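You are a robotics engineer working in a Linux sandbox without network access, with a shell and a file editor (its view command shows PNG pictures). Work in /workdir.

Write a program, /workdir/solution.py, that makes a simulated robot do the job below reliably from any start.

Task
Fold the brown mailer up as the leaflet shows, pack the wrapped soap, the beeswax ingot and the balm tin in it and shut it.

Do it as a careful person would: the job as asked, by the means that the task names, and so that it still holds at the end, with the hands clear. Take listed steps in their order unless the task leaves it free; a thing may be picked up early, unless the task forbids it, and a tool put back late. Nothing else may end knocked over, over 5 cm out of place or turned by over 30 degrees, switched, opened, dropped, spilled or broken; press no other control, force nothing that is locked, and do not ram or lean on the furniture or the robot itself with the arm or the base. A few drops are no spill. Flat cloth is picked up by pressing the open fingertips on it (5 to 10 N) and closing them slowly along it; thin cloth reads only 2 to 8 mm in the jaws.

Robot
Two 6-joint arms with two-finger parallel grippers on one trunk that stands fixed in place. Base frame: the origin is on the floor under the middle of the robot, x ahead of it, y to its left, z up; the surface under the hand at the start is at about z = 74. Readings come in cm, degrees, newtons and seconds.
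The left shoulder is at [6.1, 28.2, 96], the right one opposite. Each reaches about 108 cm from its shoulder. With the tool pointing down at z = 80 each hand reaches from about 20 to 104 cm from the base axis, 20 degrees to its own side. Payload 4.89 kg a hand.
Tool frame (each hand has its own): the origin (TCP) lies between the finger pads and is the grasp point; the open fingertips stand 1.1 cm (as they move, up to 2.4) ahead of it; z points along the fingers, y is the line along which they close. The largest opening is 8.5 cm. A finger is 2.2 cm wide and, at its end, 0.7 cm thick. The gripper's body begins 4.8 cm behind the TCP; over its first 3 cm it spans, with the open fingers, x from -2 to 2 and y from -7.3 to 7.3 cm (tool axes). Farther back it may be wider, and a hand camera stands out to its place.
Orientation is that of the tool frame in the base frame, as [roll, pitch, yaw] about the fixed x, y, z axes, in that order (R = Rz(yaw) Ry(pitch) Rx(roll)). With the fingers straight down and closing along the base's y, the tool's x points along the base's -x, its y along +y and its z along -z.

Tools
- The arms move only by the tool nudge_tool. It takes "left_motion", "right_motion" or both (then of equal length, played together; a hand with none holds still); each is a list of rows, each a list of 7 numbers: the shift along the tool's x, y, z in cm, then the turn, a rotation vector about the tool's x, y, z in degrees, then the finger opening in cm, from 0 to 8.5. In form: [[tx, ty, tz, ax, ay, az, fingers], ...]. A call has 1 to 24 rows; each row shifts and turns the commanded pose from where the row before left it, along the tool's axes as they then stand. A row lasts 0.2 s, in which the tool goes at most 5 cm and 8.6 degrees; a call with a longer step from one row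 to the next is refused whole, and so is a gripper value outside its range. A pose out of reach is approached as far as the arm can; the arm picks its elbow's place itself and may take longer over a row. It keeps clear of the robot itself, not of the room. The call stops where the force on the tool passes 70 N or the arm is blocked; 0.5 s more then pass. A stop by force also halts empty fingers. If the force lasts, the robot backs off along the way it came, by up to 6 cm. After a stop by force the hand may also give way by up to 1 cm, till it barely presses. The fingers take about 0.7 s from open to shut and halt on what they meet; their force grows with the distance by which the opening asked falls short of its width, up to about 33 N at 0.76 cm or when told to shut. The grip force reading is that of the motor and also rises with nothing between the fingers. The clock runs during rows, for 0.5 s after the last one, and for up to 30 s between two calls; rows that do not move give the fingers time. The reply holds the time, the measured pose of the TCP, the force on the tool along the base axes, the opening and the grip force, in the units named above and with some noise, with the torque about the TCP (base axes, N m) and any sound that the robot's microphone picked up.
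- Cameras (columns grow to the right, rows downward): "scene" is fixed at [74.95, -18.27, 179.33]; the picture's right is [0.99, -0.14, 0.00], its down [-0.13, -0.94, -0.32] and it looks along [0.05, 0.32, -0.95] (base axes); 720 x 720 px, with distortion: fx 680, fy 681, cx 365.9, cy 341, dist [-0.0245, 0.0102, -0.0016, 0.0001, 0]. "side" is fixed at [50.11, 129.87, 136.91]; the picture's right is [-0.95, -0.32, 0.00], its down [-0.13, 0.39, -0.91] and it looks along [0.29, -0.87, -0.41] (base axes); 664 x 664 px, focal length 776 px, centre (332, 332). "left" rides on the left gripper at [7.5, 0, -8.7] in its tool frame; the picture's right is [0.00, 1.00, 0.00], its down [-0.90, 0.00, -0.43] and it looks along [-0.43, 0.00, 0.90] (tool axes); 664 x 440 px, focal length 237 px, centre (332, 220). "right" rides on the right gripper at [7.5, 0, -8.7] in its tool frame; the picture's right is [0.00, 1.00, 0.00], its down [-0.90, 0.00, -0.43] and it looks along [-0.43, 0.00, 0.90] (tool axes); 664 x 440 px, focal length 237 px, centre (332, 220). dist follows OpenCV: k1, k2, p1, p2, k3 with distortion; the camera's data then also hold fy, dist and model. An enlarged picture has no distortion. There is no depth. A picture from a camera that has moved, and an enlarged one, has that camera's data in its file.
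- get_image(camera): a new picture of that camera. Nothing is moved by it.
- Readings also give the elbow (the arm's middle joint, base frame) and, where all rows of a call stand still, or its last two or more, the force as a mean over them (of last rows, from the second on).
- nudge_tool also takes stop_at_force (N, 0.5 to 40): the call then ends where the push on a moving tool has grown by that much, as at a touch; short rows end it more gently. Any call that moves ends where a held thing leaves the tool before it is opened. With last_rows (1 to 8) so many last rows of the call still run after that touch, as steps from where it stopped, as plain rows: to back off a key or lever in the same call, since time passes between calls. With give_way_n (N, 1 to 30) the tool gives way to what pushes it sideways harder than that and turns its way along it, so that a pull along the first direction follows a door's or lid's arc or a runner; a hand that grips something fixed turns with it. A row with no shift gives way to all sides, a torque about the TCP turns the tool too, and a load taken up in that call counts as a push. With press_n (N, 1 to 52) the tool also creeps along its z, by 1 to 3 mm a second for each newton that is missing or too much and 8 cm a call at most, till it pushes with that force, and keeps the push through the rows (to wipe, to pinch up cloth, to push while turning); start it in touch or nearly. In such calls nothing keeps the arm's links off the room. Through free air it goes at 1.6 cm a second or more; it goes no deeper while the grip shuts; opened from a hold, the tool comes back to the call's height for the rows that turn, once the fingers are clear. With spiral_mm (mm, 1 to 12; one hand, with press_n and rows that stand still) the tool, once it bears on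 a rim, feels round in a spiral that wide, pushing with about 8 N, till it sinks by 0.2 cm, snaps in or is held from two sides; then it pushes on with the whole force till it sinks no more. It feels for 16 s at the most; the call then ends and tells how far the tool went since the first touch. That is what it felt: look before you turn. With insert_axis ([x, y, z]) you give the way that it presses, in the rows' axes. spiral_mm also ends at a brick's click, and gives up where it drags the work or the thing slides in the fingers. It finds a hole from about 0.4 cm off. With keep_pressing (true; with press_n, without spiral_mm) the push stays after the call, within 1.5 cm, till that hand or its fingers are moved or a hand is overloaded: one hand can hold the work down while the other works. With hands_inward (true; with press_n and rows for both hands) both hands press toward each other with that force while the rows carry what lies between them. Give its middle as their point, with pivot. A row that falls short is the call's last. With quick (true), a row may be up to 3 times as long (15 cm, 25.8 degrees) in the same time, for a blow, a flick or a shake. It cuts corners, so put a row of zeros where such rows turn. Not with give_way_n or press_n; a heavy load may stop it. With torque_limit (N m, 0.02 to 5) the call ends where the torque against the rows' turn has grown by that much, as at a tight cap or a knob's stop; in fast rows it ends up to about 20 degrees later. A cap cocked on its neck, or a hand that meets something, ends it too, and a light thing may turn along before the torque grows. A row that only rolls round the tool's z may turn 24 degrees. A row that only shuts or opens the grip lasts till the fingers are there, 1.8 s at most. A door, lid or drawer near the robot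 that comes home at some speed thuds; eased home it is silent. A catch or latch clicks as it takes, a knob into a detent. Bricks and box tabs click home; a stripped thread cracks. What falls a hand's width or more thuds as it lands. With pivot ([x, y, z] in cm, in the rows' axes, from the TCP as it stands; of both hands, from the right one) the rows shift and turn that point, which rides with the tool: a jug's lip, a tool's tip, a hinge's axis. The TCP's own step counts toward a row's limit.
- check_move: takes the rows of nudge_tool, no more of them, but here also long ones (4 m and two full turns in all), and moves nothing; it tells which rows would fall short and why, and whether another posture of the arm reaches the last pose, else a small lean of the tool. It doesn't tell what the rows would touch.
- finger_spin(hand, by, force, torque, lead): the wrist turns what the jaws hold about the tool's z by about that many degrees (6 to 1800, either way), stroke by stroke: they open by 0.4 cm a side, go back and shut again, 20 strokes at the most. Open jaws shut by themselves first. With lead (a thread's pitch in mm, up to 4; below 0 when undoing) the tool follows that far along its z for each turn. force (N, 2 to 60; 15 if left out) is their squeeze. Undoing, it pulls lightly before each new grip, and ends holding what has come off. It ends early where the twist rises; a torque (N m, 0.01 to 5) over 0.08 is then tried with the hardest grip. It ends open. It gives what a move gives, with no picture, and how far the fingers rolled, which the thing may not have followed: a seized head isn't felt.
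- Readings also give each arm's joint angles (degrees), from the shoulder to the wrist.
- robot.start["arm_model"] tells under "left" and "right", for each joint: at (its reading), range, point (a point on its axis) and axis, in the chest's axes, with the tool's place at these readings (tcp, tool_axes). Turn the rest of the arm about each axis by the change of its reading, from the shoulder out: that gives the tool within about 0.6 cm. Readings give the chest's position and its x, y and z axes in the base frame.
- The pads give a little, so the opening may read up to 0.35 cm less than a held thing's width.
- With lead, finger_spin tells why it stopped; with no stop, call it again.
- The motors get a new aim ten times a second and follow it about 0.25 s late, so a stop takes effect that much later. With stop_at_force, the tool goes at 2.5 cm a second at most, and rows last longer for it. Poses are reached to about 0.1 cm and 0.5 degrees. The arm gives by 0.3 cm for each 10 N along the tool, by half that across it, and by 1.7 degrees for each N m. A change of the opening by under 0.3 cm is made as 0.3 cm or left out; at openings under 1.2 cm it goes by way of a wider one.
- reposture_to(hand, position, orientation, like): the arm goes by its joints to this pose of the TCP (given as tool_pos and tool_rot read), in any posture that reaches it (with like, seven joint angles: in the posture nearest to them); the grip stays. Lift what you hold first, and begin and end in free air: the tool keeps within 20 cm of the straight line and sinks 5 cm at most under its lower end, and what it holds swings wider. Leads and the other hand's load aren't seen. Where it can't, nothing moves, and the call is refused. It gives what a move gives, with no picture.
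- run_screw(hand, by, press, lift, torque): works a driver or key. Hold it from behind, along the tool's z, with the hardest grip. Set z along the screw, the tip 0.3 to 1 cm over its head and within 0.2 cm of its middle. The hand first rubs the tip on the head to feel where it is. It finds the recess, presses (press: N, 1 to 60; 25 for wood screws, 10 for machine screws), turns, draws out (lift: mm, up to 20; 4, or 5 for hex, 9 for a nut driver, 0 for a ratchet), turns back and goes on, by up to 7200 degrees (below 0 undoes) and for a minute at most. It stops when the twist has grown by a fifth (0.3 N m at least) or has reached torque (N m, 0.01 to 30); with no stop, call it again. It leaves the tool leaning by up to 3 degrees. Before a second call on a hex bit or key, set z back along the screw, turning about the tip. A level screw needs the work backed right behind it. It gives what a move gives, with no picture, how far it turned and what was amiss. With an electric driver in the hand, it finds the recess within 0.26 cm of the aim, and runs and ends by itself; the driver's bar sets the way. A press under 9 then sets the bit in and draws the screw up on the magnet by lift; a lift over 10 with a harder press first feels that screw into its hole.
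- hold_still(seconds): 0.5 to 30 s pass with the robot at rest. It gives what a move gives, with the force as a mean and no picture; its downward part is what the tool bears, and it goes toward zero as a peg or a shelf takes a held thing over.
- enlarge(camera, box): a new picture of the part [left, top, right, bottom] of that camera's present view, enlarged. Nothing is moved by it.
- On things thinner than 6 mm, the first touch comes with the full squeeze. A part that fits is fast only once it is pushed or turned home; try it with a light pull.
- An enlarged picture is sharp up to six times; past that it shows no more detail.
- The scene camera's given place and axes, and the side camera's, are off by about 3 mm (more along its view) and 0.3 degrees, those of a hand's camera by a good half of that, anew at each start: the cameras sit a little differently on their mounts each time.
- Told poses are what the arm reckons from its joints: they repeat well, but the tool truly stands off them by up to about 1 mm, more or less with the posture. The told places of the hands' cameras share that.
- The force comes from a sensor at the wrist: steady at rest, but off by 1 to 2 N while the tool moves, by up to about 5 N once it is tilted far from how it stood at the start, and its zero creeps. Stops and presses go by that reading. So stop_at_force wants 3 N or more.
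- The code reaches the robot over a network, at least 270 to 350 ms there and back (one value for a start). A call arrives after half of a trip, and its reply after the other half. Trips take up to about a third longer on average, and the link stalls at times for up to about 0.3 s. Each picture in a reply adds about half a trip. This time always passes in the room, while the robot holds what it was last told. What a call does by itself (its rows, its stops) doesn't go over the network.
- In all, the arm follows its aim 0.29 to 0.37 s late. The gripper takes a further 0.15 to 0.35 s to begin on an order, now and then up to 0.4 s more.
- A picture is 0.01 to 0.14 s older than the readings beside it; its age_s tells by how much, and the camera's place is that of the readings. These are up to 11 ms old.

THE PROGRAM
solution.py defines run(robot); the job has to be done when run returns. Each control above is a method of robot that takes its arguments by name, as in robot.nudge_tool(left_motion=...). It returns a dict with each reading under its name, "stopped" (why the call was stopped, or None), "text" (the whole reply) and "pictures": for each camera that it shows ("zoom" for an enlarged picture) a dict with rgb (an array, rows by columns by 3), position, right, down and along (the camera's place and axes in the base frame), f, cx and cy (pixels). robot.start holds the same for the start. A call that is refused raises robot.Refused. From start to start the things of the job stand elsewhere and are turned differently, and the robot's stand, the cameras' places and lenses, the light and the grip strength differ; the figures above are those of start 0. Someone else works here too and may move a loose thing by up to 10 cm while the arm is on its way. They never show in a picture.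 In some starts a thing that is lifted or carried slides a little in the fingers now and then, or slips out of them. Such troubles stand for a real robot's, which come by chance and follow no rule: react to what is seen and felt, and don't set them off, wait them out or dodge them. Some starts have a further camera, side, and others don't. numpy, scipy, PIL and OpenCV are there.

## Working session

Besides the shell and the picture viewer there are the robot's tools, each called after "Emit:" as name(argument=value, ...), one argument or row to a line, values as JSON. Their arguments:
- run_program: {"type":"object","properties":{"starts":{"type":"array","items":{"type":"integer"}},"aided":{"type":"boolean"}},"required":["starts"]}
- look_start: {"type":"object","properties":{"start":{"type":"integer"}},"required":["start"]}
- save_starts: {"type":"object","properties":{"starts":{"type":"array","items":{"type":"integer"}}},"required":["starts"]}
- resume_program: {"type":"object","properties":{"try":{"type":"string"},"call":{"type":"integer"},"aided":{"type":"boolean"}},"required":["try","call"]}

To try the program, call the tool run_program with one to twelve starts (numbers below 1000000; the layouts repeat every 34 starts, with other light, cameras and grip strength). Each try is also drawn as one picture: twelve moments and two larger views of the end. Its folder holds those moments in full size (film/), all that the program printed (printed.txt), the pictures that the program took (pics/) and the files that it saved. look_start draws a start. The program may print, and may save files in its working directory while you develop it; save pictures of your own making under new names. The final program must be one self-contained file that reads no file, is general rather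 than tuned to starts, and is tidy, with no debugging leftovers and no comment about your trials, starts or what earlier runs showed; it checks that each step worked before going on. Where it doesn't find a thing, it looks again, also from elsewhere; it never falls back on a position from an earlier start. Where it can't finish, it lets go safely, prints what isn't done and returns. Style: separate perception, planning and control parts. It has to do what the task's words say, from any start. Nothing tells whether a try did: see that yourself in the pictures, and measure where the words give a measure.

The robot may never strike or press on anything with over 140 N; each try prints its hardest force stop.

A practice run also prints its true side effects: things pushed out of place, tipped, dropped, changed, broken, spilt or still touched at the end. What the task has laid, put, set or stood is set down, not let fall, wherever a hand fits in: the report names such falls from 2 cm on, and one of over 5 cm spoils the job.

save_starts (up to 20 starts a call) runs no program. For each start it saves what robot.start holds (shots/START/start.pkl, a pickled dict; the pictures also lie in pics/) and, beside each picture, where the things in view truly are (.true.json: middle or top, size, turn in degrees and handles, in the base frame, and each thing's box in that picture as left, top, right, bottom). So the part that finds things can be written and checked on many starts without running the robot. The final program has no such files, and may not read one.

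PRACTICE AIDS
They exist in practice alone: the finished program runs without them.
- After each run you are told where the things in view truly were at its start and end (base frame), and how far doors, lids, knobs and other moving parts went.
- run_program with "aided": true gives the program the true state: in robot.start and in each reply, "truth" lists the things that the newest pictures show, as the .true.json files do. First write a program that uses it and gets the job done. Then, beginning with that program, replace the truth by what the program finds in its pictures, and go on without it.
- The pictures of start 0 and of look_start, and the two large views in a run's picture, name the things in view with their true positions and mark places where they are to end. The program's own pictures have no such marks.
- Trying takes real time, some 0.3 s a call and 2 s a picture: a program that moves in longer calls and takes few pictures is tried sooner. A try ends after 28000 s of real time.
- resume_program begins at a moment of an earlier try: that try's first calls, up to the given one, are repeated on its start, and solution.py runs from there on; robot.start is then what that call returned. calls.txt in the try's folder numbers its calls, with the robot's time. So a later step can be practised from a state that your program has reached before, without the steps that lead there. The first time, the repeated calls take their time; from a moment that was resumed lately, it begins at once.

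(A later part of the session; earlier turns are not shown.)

Emit:
run_program(
  starts=[29,12,16,7,15,23],
  aided=true,
)

```text
start 29: the program ran to its end; ended at 682 s after 308 calls; force stops 0; side effects: none; picture: runs/046_start29/film.png
truly, at the start (base frame, cm): brown mailer middle [75.8, 39.5, 74.1], turned -141.0 degrees; wrapped soap middle [89.3, -0.4, 75.8], turned -98.0 degrees; brown mailer inside top [76.0, 39.1, 74.3], turned -141.0 degrees; beeswax ingot middle [81.2, 0.7, 75.7], turned -98.0 degrees; balm tin middle [73.1, 1.9, 75.7], turned -98.0 degrees; brown mailer front wall middle [69.6, 47.0, 74.1], turned to 0.0 degrees (shut 90.0, open 0.0); brown mailer right front ear middle [59.7, 38.8, 74.1], turned to -0.0 degrees (shut 90.0, open 0.0); brown mailer right outer wall middle [65.1, 30.7, 74.1], turned to 0.0 degrees (shut 90.0, open 0.0); brown mailer right wall top middle [62.2, 28.4, 74.1], turned to 0.0 degrees (shut 90.0, open 0.0); brown mailer left front ear middle [79.6, 55.1, 74.1], turned to -0.0 degrees (shut 90.0, open 0.0); brown mailer right inner wall middle [59.4, 26.0, 74.1], turned to 0.0 degrees (shut 90.0, open 0.0); brown mailer back wall middle [82.0, 31.9, 74.1], turned to -0.0 degrees (shut 90.0, open 0.0); brown mailer left outer wall middle [86.4, 48.2, 74.1], turned to 0.0 degrees (shut 90.0, open 0.0); brown mailer right back ear middle [71.9, 23.8, 74.1], turned to 0.0 degrees (shut 90.0, open 0.0); brown mailer left wall top middle [89.3, 50.5, 74.1], turned to 0.0 degrees (shut 90.0, open 0.0); order board middle [81.2, 0.7, 74.4], turned -98.0 degrees
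truly, at the end (base frame, cm): brown mailer middle [69.7, 24.3, 74.1], turned -91.0 degrees; wrapped soap middle [70.0, 29.9, 75.2], turned 179.0 degrees; brown mailer inside top [70.1, 24.3, 74.3], turned -91.0 degrees; beeswax ingot middle [69.9, 24.1, 75.1], turned 180.0 degrees; balm tin middle [71.5, 18.8, 75.1], turned -93.0 degrees; brown mailer left wall top middle [69.8, 34.3, 80.9], turned to 91.4 degrees (shut 90.0, open 0.0); brown mailer left front ear middle [66.3, 34.3, 77.5], turned to 89.6 degrees (shut 90.0, open 0.0); order board middle [81.2, 0.7, 74.4], turned -98.0 degrees; brown mailer left outer wall middle [69.8, 34.6, 77.6], turned to 89.6 degrees (shut 90.0, open 0.0); brown mailer left lid wing middle [69.9, 33.5, 78.2], turned to 89.1 degrees (shut 90.0, open 0.0); brown mailer left inner wall middle [69.8, 33.9, 77.6], turned to 88.0 degrees (shut 90.0, open 0.0); brown mailer right wall top middle [69.6, 14.2, 81.0], turned to 88.0 degrees (shut 90.0, open 0.0); brown mailer left back ear middle [73.3, 34.2, 77.4], turned to 89.6 degrees (shut 90.0, open 0.0); brown mailer right back ear middle [73.0, 14.2, 77.4], turned to 89.6 degrees (shut 90.0, open 0.0); brown mailer right outer wall middle [69.5, 13.9, 77.6], turned to 89.6 degrees (shut 90.0, open 0.0); brown mailer right lid wing middle [69.6, 15.0, 78.2], turned to 89.1 degrees (shut 90.0, open 0.0)
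truly, parts that move: brown mailer front wall turns from 90 (shut) to 0 (open) degrees: 0 at the start, -1.6 to 138.7 on the way, 89.3 at the end; brown mailer right front ear turns from 90 (shut) to 0 (open) degrees: -0 at the start, -7.8 to 143.7 on the way, 89.6 at the end; brown mailer right outer wall turns from 90 (shut) to 0 (open) degrees: 0 at the start, 0 to 94.7 on the way, 89.6 at the end; brown mailer right wall top turns from 90 (shut) to 0 (open) degrees: 0 at the start, -0.6 to 91 on the way, 88 at the end; brown mailer left front ear turns from 90 (shut) to 0 (open) degrees: -0 at the start, -7.8 to 144 on the way, 89.6 at the end; brown mailer right inner wall turns from 90 (shut) to 0 (open) degrees: 0 at the start, 0 to 112.4 on the way, 91.4 at the end; brown mailer back wall turns from 90 (shut) to 0 (open) degrees: -0 at the start, -0.7 to 139.1 on the way, 91.1 at the end; brown mailer left outer wall turns from 90 (shut) to 0 (open) degrees: 0 at the start, 0 to 90.4 on the way, 89.6 at the end
DONE

start 12: the program ran to its end; ended at 656 s after 309 calls; force stops 0; side effects: none; picture: runs/046_start12/film.png
truly, at the start (base frame, cm): brown mailer middle [81.0, 28.4, 74.1], turned -167.0 degrees; wrapped soap middle [83.0, -17.8, 75.8], turned -119.0 degrees; brown mailer inside top [81.1, 28.0, 74.3], turned -167.0 degrees; beeswax ingot middle [75.8, -13.8, 75.7], turned -119.0 degrees; balm tin middle [68.7, -9.8, 75.7], turned -119.0 degrees; brown mailer right front ear middle [66.3, 35.0, 74.1], turned to -0.0 degrees (shut 90.0, open 0.0); brown mailer right wall top middle [63.9, 24.5, 74.1], turned to 0.0 degrees (shut 90.0, open 0.0); brown mailer right inner wall middle [60.3, 23.7, 74.1], turned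 to 0.0 degrees (shut 90.0, open 0.0); brown mailer right outer wall middle [67.6, 25.4, 74.1], turned to 0.0 degrees (shut 90.0, open 0.0); brown mailer front wall middle [78.8, 37.9, 74.1], turned to 0.0 degrees (shut 90.0, open 0.0); order board middle [75.8, -13.8, 74.4], turned -119.0 degrees; brown mailer right back ear middle [70.6, 16.1, 74.1], turned to 0.0 degrees (shut 90.0, open 0.0); brown mailer back wall middle [83.1, 18.8, 74.1], turned to -0.0 degrees (shut 90.0, open 0.0); brown mailer right lid wing middle [73.8, 6.8, 74.1], turned to 0.0 degrees (shut 90.0, open 0.0); brown mailer left front ear middle [91.4, 40.7, 74.1], turned to -0.0 degrees (shut 90.0, open 0.0); brown mailer left outer wall middle [94.4, 31.5, 74.1], turned to 0.0 degrees (shut 90.0, open 0.0)
truly, at the end (base frame, cm): brown mailer middle [69.5, 24.0, 74.1], turned -91.0 degrees; wrapped soap middle [69.9, 29.7, 75.2], turned 180.0 degrees; brown mailer inside top [69.9, 24.0, 74.3], turned -91.0 degrees; beeswax ingot middle [69.8, 23.9, 75.1], turned 179.0 degrees; balm tin middle [71.2, 18.5, 75.1], turned -116.0 degrees; brown mailer left wall top middle [69.6, 34.1, 80.9], turned to 91.6 degrees (shut 90.0, open 0.0); brown mailer left front ear middle [66.1, 34.1, 77.5], turned to 89.6 degrees (shut 90.0, open 0.0); brown mailer left outer wall middle [69.6, 34.4, 77.6], turned to 89.6 degrees (shut 90.0, open 0.0); brown mailer left lid wing middle [69.7, 33.3, 78.2], turned to 89.1 degrees (shut 90.0, open 0.0); brown mailer left inner wall middle [69.6, 33.7, 77.6], turned to 87.8 degrees (shut 90.0, open 0.0); brown mailer right wall top middle [69.4, 14.0, 81.0], turned to 88.6 degrees (shut 90.0, open 0.0); brown mailer left back ear middle [73.1, 34.0, 77.4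], turned to 89.6 degrees (shut 90.0, open 0.0); brown mailer right back ear middle [72.8, 14.0, 77.4], turned to 89.6 degrees (shut 90.0, open 0.0); brown mailer right outer wall middle [69.4, 13.7, 77.6], turned to 89.6 degrees (shut 90.0, open 0.0); brown mailer right lid wing middle [69.4, 14.8, 78.2], turned to 89.1 degrees (shut 90.0, open 0.0); brown mailer right inner wall middle [69.4, 14.4, 77.6], turned to 90.8 degrees (shut 90.0, open 0.0)
truly, parts that move: brown mailer right front ear turns from 90 (shut) to 0 (open) degrees: -0 at the start, -7 to 144.3 on the way, 89.6 at the end; brown mailer right wall top turns from 90 (shut) to 0 (open) degrees: 0 at the start, -0.6 to 91.6 on the way, 88.6 at the end; brown mailer right inner wall turns from 90 (shut) to 0 (open) degrees: 0 at the start, 0 to 109.7 on the way, 90.8 at the end; brown mailer right outer wall turns from 90 (shut) to 0 (open) degrees: 0 at the start, 0 to 94.9 on the way, 89.6 at the end; brown mailer front wall turns from 90 (shut) to 0 (open) degrees: 0 at the start, -1.7 to 138.4 on the way, 89.3 at the end; brown mailer right back ear turns from 90 (shut) to 0 (open) degrees: 0 at the start, -5.8 to 140.9 on the way, 89.6 at the end; brown mailer back wall turns from 90 (shut) to 0 (open) degrees: -0 at the start, -0.7 to 138.4 on the way, 91.1 at the end; brown mailer right lid wing turns from 90 (shut) to 0 (open) degrees: 0 at the start, 0 to 150.4 on the way, 89.1 at the end
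DONE

start 16: the program ran to its end; ended at 404 s after 202 calls; force stops 0; side effects: none; picture: runs/046_start16/film.png
truly, at the start (base frame, cm): brown mailer middle [71.0, 32.1, 74.1], turned -101.0 degrees; wrapped soap middle [94.6, -7.0, 75.8], turned -52.0 degrees; brown mailer inside top [71.4, 32.0, 74.3], turned -101.0 degrees; beeswax ingot middle [88.1, -12.0, 75.7], turned -52.0 degrees; balm tin middle [81.6, -17.0, 75.7], turned -52.0 degrees; brown mailer front wall middle [61.4, 34.0, 74.1], turned to 0.0 degrees (shut 90.0, open 0.0); brown mailer right front ear middle [59.0, 21.3, 74.1], turned to -0.0 degrees (shut 90.0, open 0.0); brown mailer right outer wall middle [68.4, 18.6, 74.1], turned to 0.0 degrees (shut 90.0, open 0.0); brown mailer left front ear middle [64.0, 46.6, 74.1], turned to -0.0 degrees (shut 90.0, open 0.0); brown mailer right wall top middle [67.6, 14.9, 74.1], turned to 0.0 degrees (shut 90.0, open 0.0); brown mailer left outer wall middle [73.6, 45.6, 74.1], turned to 0.0 degrees (shut 90.0, open 0.0); brown mailer back wall middle [80.6, 30.2, 74.1], turned to -0.0 degrees (shut 90.0, open 0.0); brown mailer right inner wall middle [66.9, 11.3, 74.1], turned to 0.0 degrees (shut 90.0, open 0.0); brown mailer right back ear middle [78.0, 17.6, 74.1], turned to 0.0 degrees (shut 90.0, open 0.0); brown mailer left wall top middle [74.4, 49.3, 74.1], turned to 0.0 degrees (shut 90.0, open 0.0); brown mailer left back ear middle [83.0, 42.9, 74.1], turned to 0.0 degrees (shut 90.0, open 0.0)
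truly, at the end (base frame, cm): brown mailer middle [69.5, 22.1, 74.1], turned -89.0 degrees; wrapped soap middle [94.6, -7.0, 75.8], turned -52.0 degrees; brown mailer inside top [69.9, 22.1, 74.3], turned -89.0 degrees; beeswax ingot middle [88.1, -12.0, 75.7], turned -52.0 degrees; balm tin middle [81.6, -17.0, 75.7], turned -52.0 degrees; brown mailer right lid wing middle [76.2, 10.4, 87.3], turned to -0.3 degrees (shut 90.0, open 0.0); brown mailer right wall top middle [69.6, 12.1, 80.9], turned to 90.5 degrees (shut 90.0, open 0.0); brown mailer right front ear middle [66.1, 12.1, 77.5], turned to 89.6 degrees (shut 90.0, open 0.0); brown mailer right outer wall middle [69.6, 11.8, 77.6], turned to 89.6 degrees (shut 90.0, open 0.0); brown mailer right inner wall middle [69.6, 12.5, 77.6], turned to 88.9 degrees (shut 90.0, open 0.0); brown mailer right back ear middle [73.2, 12.1, 77.5], turned to 89.6 degrees (shut 90.0, open 0.0); brown mailer left lid wing middle [76.0, 33.9, 87.3], turned to -0.0 degrees (shut 90.0, open 0.0); brown mailer left wall top middle [69.4, 32.1, 80.9], turned to 92.4 degrees (shut 90.0, open 0.0); brown mailer left outer wall middle [69.4, 32.5, 77.6], turned to 89.6 degrees (shut 90.0, open 0.0); brown mailer left inner wall middle [69.4, 31.8, 77.6], turned to 87.0 degrees (shut 90.0, open 0.0); brown mailer lid middle [76.1, 22.2, 87.2], turned to -0.0 degrees (shut 90.0, open 0.0)
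truly, parts that move: brown mailer front wall turns from 90 (shut) to 0 (open) degrees: 0 at the start, -2.1 to 138.4 on the way, 89.3 at the end; brown mailer right front ear turns from 90 (shut) to 0 (open) degrees: -0 at the start, -7.1 to 145 on the way, 89.6 at the end; brown mailer right outer wall turns from 90 (shut) to 0 (open) degrees: 0 at the start, 0 to 94.6 on the way, 89.6 at the end; brown mailer left front ear turns from 90 (shut) to 0 (open) degrees: -0 at the start, -7.1 to 142.7 on the way, 89.6 at the end; brown mailer right wall top turns from 90 (shut) to 0 (open) degrees: 0 at the start, -0.7 to 92.9 on the way, 90.5 at the end; brown mailer left outer wall turns from 90 (shut) to 0 (open) degrees: 0 at the start, 0 to 90.4 on the way, 89.6 at the end; brown mailer back wall turns from 90 (shut) to 0 (open) degrees: -0 at the start, -1.2 to 138.7 on the way, 89.3 at the end; brown mailer right inner wall turns from 90 (shut) to 0 (open) degrees: 0 at the start, 0 to 112.1 on the way, 88.9 at the end
FAIL out of reach

start 7: the program ran to its end; ended at 658 s after 310 calls; force stops 0; side effects: none; picture: runs/046_start7/film.png
truly, at the start (base frame, cm): brown mailer middle [78.8, 28.8, 74.1], turned -161.0 degrees; wrapped soap middle [77.1, -26.0, 75.8], turned -150.0 degrees; brown mailer inside top [79.0, 28.4, 74.3], turned -161.0 degrees; beeswax ingot middle [73.0, -18.9, 75.7], turned -150.0 degrees; balm tin middle [68.9, -11.8, 75.7], turned -150.0 degrees; brown mailer right front ear middle [63.5, 33.8, 74.1], turned to -0.0 degrees (shut 90.0, open 0.0); brown mailer right outer wall middle [65.8, 24.3, 74.1], turned to -0.0 degrees (shut 90.0, open 0.0); brown mailer right wall top middle [62.3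, 23.1, 74.1], turned to 0.0 degrees (shut 90.0, open 0.0); brown mailer front wall middle [75.7, 38.1, 74.1], turned to 0.0 degrees (shut 90.0, open 0.0); brown mailer right inner wall middle [58.8, 21.9, 74.1], turned to 0.0 degrees (shut 90.0, open 0.0); order board middle [73.0, -18.9, 74.4], turned -150.0 degrees; brown mailer right back ear middle [69.8, 15.5, 74.1], turned to 0.0 degrees (shut 90.0, open 0.0); brown mailer back wall middle [82.0, 19.5, 74.1], turned to -0.0 degrees (shut 90.0, open 0.0); brown mailer left front ear middle [87.9, 42.1, 74.1], turned to -0.0 degrees (shut 90.0, open 0.0); brown mailer left outer wall middle [91.8, 33.3, 74.1], turned to 0.0 degrees (shut 90.0, open 0.0); brown mailer right lid wing middle [74.1, 6.5, 74.1], turned to 0.0 degrees (shut 90.0, open 0.0)
truly, at the end (base frame, cm): brown mailer middle [69.1, 22.0, 74.1], turned -92.0 degrees; wrapped soap middle [69.5, 27.8, 75.2], turned 179.0 degrees; brown mailer inside top [69.5, 22.0, 74.3], turned -92.0 degrees; beeswax ingot middle [69.3, 22.0, 75.1], turned 178.0 degrees; balm tin middle [70.7, 16.6, 75.1], turned -140.0 degrees; brown mailer left wall top middle [69.4, 32.0, 80.9], turned to 91.5 degrees (shut 90.0, open 0.0); brown mailer left front ear middle [65.8, 32.1, 77.5], turned to 89.6 degrees (shut 90.0, open 0.0); brown mailer left outer wall middle [69.4, 32.4, 77.6], turned to 89.6 degrees (shut 90.0, open 0.0); brown mailer left lid wing middle [69.4, 31.3, 78.2], turned to 89.1 degrees (shut 90.0, open 0.0); brown mailer left inner wall middle [69.4, 31.7, 77.6], turned to 87.9 degrees (shut 90.0, open 0.0); brown mailer right wall top middle [68.8, 12.0, 80.9], turned to 90.9 degrees (shut 90.0, open 0.0); brown mailer left back ear middle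 [72.8, 31.9, 77.4], turned to 89.6 degrees (shut 90.0, open 0.0); brown mailer right back ear middle [72.2, 11.9, 77.4], turned to 89.6 degrees (shut 90.0, open 0.0); brown mailer right outer wall middle [68.8, 11.7, 77.6], turned to 89.6 degrees (shut 90.0, open 0.0); brown mailer right lid wing middle [68.9, 12.8, 78.2], turned to 89.1 degrees (shut 90.0, open 0.0); brown mailer right inner wall middle [68.8, 12.4, 77.6], turned to 88.5 degrees (shut 90.0, open 0.0)
truly, parts that move: brown mailer right front ear turns from 90 (shut) to 0 (open) degrees: -0 at the start, -8.1 to 143.5 on the way, 89.6 at the end; brown mailer right outer wall turns from 90 (shut) to 0 (open) degrees: -0 at the start, -0 to 94.8 on the way, 89.6 at the end; brown mailer right wall top turns from 90 (shut) to 0 (open) degrees: 0 at the start, -0.7 to 98.4 on the way, 90.9 at the end; brown mailer front wall turns from 90 (shut) to 0 (open) degrees: 0 at the start, -1.6 to 138.9 on the way, 89.3 at the end; brown mailer right inner wall turns from 90 (shut) to 0 (open) degrees: 0 at the start, 0 to 105.2 on the way, 88.5 at the end; brown mailer right back ear turns from 90 (shut) to 0 (open) degrees: 0 at the start, -5.8 to 141.5 on the way, 89.6 at the end; brown mailer back wall turns from 90 (shut) to 0 (open) degrees: -0 at the start, -0.8 to 138.4 on the way, 91 at the end; brown mailer left front ear turns from 90 (shut) to 0 (open) degrees: -0 at the start, -8.1 to 144 on the way, 89.6 at the end
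DONE

start 15: the program ran to its end; ended at 652 s after 317 calls; force stops 0; side effects: none; picture: runs/046_start15/film.png
truly, at the start (base frame, cm): brown mailer middle [71.7, 27.5, 74.1], turned -73.0 degrees; wrapped soap middle [75.4, -19.5, 75.8], turned -161.0 degrees; brown mailer inside top [72.1, 27.6, 74.3], turned -73.0 degrees; beeswax ingot middle [72.6, -11.8, 75.7], turned -161.0 degrees; balm tin middle [69.9, -4.0, 75.7], turned -161.0 degrees; order board middle [72.6, -11.8, 74.4], turned -161.0 degrees; brown mailer front wall middle [62.4, 24.7, 74.1], turned to 0.0 degrees (shut 90.0, open 0.0); brown mailer left front ear middle [58.8, 37.0, 74.1], turned to -0.0 degrees (shut 90.0, open 0.0); brown mailer left outer wall middle [67.8, 40.6, 74.1], turned to 0.0 degrees (shut 90.0, open 0.0); brown mailer left wall top middle [66.7, 44.2, 74.1], turned to 0.0 degrees (shut 90.0, open 0.0); brown mailer back wall middle [81.1, 30.3, 74.1], turned to -0.0 degrees (shut 90.0, open 0.0); brown mailer right front ear middle [66.2, 12.4, 74.1], turned to -0.0 degrees (shut 90.0, open 0.0); brown mailer left inner wall middle [65.7, 47.8, 74.1], turned to 0.0 degrees (shut 90.0, open 0.0); brown mailer left back ear middle [77.3, 42.6, 74.1], turned to 0.0 degrees (shut 90.0, open 0.0); brown mailer right outer wall middle [75.7, 14.3, 74.1], turned to 0.0 degrees (shut 90.0, open 0.0); brown mailer right wall top middle [76.8, 10.7, 74.1], turned to 0.0 degrees (shut 90.0, open 0.0)
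truly, at the end (base frame, cm): brown mailer middle [69.6, 24.3, 74.1], turned -90.0 degrees; wrapped soap middle [69.8, 30.0, 75.2], turned -179.0 degrees; brown mailer inside top [70.0, 24.3, 74.3], turned -90.0 degrees; beeswax ingot middle [69.8, 24.2, 75.1], turned -180.0 degrees; balm tin middle [71.3, 18.8, 75.1], turned -161.0 degrees; brown mailer left wall top middle [69.6, 34.3, 80.9], turned to 91.7 degrees (shut 90.0, open 0.0); brown mailer left front ear middle [66.0, 34.3, 77.5], turned to 89.6 degrees (shut 90.0, open 0.0); brown mailer left outer wall middle [69.6, 34.6, 77.6], turned to 89.6 degrees (shut 90.0, open 0.0); brown mailer left lid wing middle [69.6, 33.5, 78.2], turned to 89.1 degrees (shut 90.0, open 0.0); brown mailer left inner wall middle [69.6, 33.9, 77.6], turned to 87.7 degrees (shut 90.0, open 0.0); brown mailer right wall top middle [69.6, 14.3, 80.9], turned to 90.5 degrees (shut 90.0, open 0.0); brown mailer left back ear middle [73.0, 34.3, 77.4], turned to 89.6 degrees (shut 90.0, open 0.0); brown mailer right back ear middle [73.0, 14.3, 77.4], turned to 89.6 degrees (shut 90.0, open 0.0); brown mailer right outer wall middle [69.6, 13.9, 77.6], turned to 89.6 degrees (shut 90.0, open 0.0); brown mailer right lid wing middle [69.6, 15.0, 78.2], turned to 89.1 degrees (shut 90.0, open 0.0); brown mailer right inner wall middle [69.6, 14.6, 77.6], turned to 88.9 degrees (shut 90.0, open 0.0)
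truly, parts that move: brown mailer front wall turns from 90 (shut) to 0 (open) degrees: 0 at the start, -1.7 to 138.6 on the way, 89.3 at the end; brown mailer left front ear turns from 90 (shut) to 0 (open) degrees: -0 at the start, -7.4 to 143.8 on the way, 89.6 at the end; brown mailer left outer wall turns from 90 (shut) to 0 (open) degrees: 0 at the start, 0 to 90.4 on the way, 89.6 at the end; brown mailer left wall top turns from 90 (shut) to 0 (open) degrees: 0 at the start, 0 to 98.2 on the way, 91.7 at the end; brown mailer back wall turns from 90 (shut) to 0 (open) degrees: -0 at the start, -0.7 to 138.6 on the way, 91.1 at the end; brown mailer right front ear turns from 90 (shut) to 0 (open) degrees: -0 at the start, -7.4 to 143.4 on the way, 89.6 at the end; brown mailer left inner wall turns from 90 (shut) to 0 (open) degrees: 0 at the start, 0 to 108.4 on the way, 87.7 at the end; brown mailer left back ear turns from 90 (shut) to 0 (open) degrees: 0 at the start, -1.3 to 140.3 on the way, 89.6 at the end
DONE

start 23: the program ran to its end; ended at 641 s after 309 calls; force stops 0; side effects: none; picture: runs/046_start23/film.png
truly, at the start (base frame, cm): brown mailer middle [72.7, 31.6, 74.1], turned -45.0 degrees; wrapped soap middle [85.8, -18.8, 75.8], turned 178.0 degrees; brown mailer inside top [73.0, 31.9, 74.3], turned -45.0 degrees; beeswax ingot middle [86.0, -10.6, 75.7], turned 178.0 degrees; balm tin middle [86.2, -2.4, 75.7], turned 178.0 degrees; brown mailer left outer wall middle [63.1, 41.4, 74.1], turned to 0.0 degrees (shut 90.0, open 0.0); brown mailer left wall top middle [60.4, 44.1, 74.1], turned to 0.0 degrees (shut 90.0, open 0.0); brown mailer left front ear middle [56.8, 34.0, 74.1], turned to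 -0.0 degrees (shut 90.0, open 0.0); brown mailer left back ear middle [70.6, 47.6, 74.1], turned to 0.0 degrees (shut 90.0, open 0.0); brown mailer left inner wall middle [57.9, 46.7, 74.1], turned to 0.0 degrees (shut 90.0, open 0.0); brown mailer front wall middle [65.7, 24.8, 74.1], turned to 0.0 degrees (shut 90.0, open 0.0); brown mailer back wall middle [79.7, 38.5, 74.1], turned to -0.0 degrees (shut 90.0, open 0.0); brown mailer left lid wing middle [78.4, 53.7, 74.1], turned to 0.0 degrees (shut 90.0, open 0.0); brown mailer lid middle [86.6, 45.3, 74.1], turned to -0.0 degrees (shut 90.0, open 0.0); brown mailer right outer wall middle [82.3, 21.8, 74.1], turned to 0.0 degrees (shut 90.0, open 0.0); brown mailer right front ear middle [74.8, 15.7, 74.1], turned to -0.0 degrees (shut 90.0, open 0.0)
truly, at the end (base frame, cm): brown mailer middle [69.1, 21.9, 74.1], turned -91.0 degrees; wrapped soap middle [69.6, 27.6, 75.2], turned 179.0 degrees; brown mailer inside top [69.5, 21.9, 74.3], turned -91.0 degrees; beeswax ingot middle [69.5, 21.8, 75.1], turned 179.0 degrees; balm tin middle [70.7, 16.3, 75.1], turned 175.0 degrees; brown mailer left wall top middle [69.4, 31.9, 80.9], turned to 91.5 degrees (shut 90.0, open 0.0); brown mailer left front ear middle [65.8, 32.0, 77.5], turned to 89.6 degrees (shut 90.0, open 0.0); brown mailer left outer wall middle [69.4, 32.2, 77.6], turned to 89.6 degrees (shut 90.0, open 0.0); brown mailer left lid wing middle [69.4, 31.1, 78.2], turned to 89.1 degrees (shut 90.0, open 0.0); brown mailer left inner wall middle [69.4, 31.5, 77.6], turned to 87.9 degrees (shut 90.0, open 0.0); brown mailer right wall top middle [68.9, 11.9, 81.0], turned to 89.0 degrees (shut 90.0, open 0.0); brown mailer left back ear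 middle [72.8, 31.8, 77.4], turned to 89.6 degrees (shut 90.0, open 0.0); brown mailer right back ear middle [72.4, 11.8, 77.4], turned to 89.6 degrees (shut 90.0, open 0.0); brown mailer right outer wall middle [68.9, 11.5, 77.6], turned to 89.6 degrees (shut 90.0, open 0.0); brown mailer right lid wing middle [69.0, 12.6, 78.2], turned to 89.1 degrees (shut 90.0, open 0.0); brown mailer right inner wall middle [68.9, 12.2, 77.6], turned to 90.4 degrees (shut 90.0, open 0.0)
truly, parts that move: brown mailer left outer wall turns from 90 (shut) to 0 (open) degrees: 0 at the start, 0 to 90.4 on the way, 89.6 at the end; brown mailer left wall top turns from 90 (shut) to 0 (open) degrees: 0 at the start, 0 to 98.3 on the way, 91.5 at the end; brown mailer left front ear turns from 90 (shut) to 0 (open) degrees: -0 at the start, -6.8 to 144.7 on the way, 89.6 at the end; brown mailer left back ear turns from 90 (shut) to 0 (open) degrees: 0 at the start, -1.1 to 140 on the way, 89.6 at the end; brown mailer left inner wall turns from 90 (shut) to 0 (open) degrees: 0 at the start, 0 to 109.4 on the way, 87.9 at the end; brown mailer front wall turns from 90 (shut) to 0 (open) degrees: 0 at the start, -1.6 to 138.3 on the way, 89.3 at the end; brown mailer back wall turns from 90 (shut) to 0 (open) degrees: -0 at the start, -0.7 to 138.6 on the way, 90.9 at the end; brown mailer left lid wing turns from 90 (shut) to 0 (open) degrees: 0 at the start, 0 to 149.7 on the way, 89.1 at the end
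DONE
```

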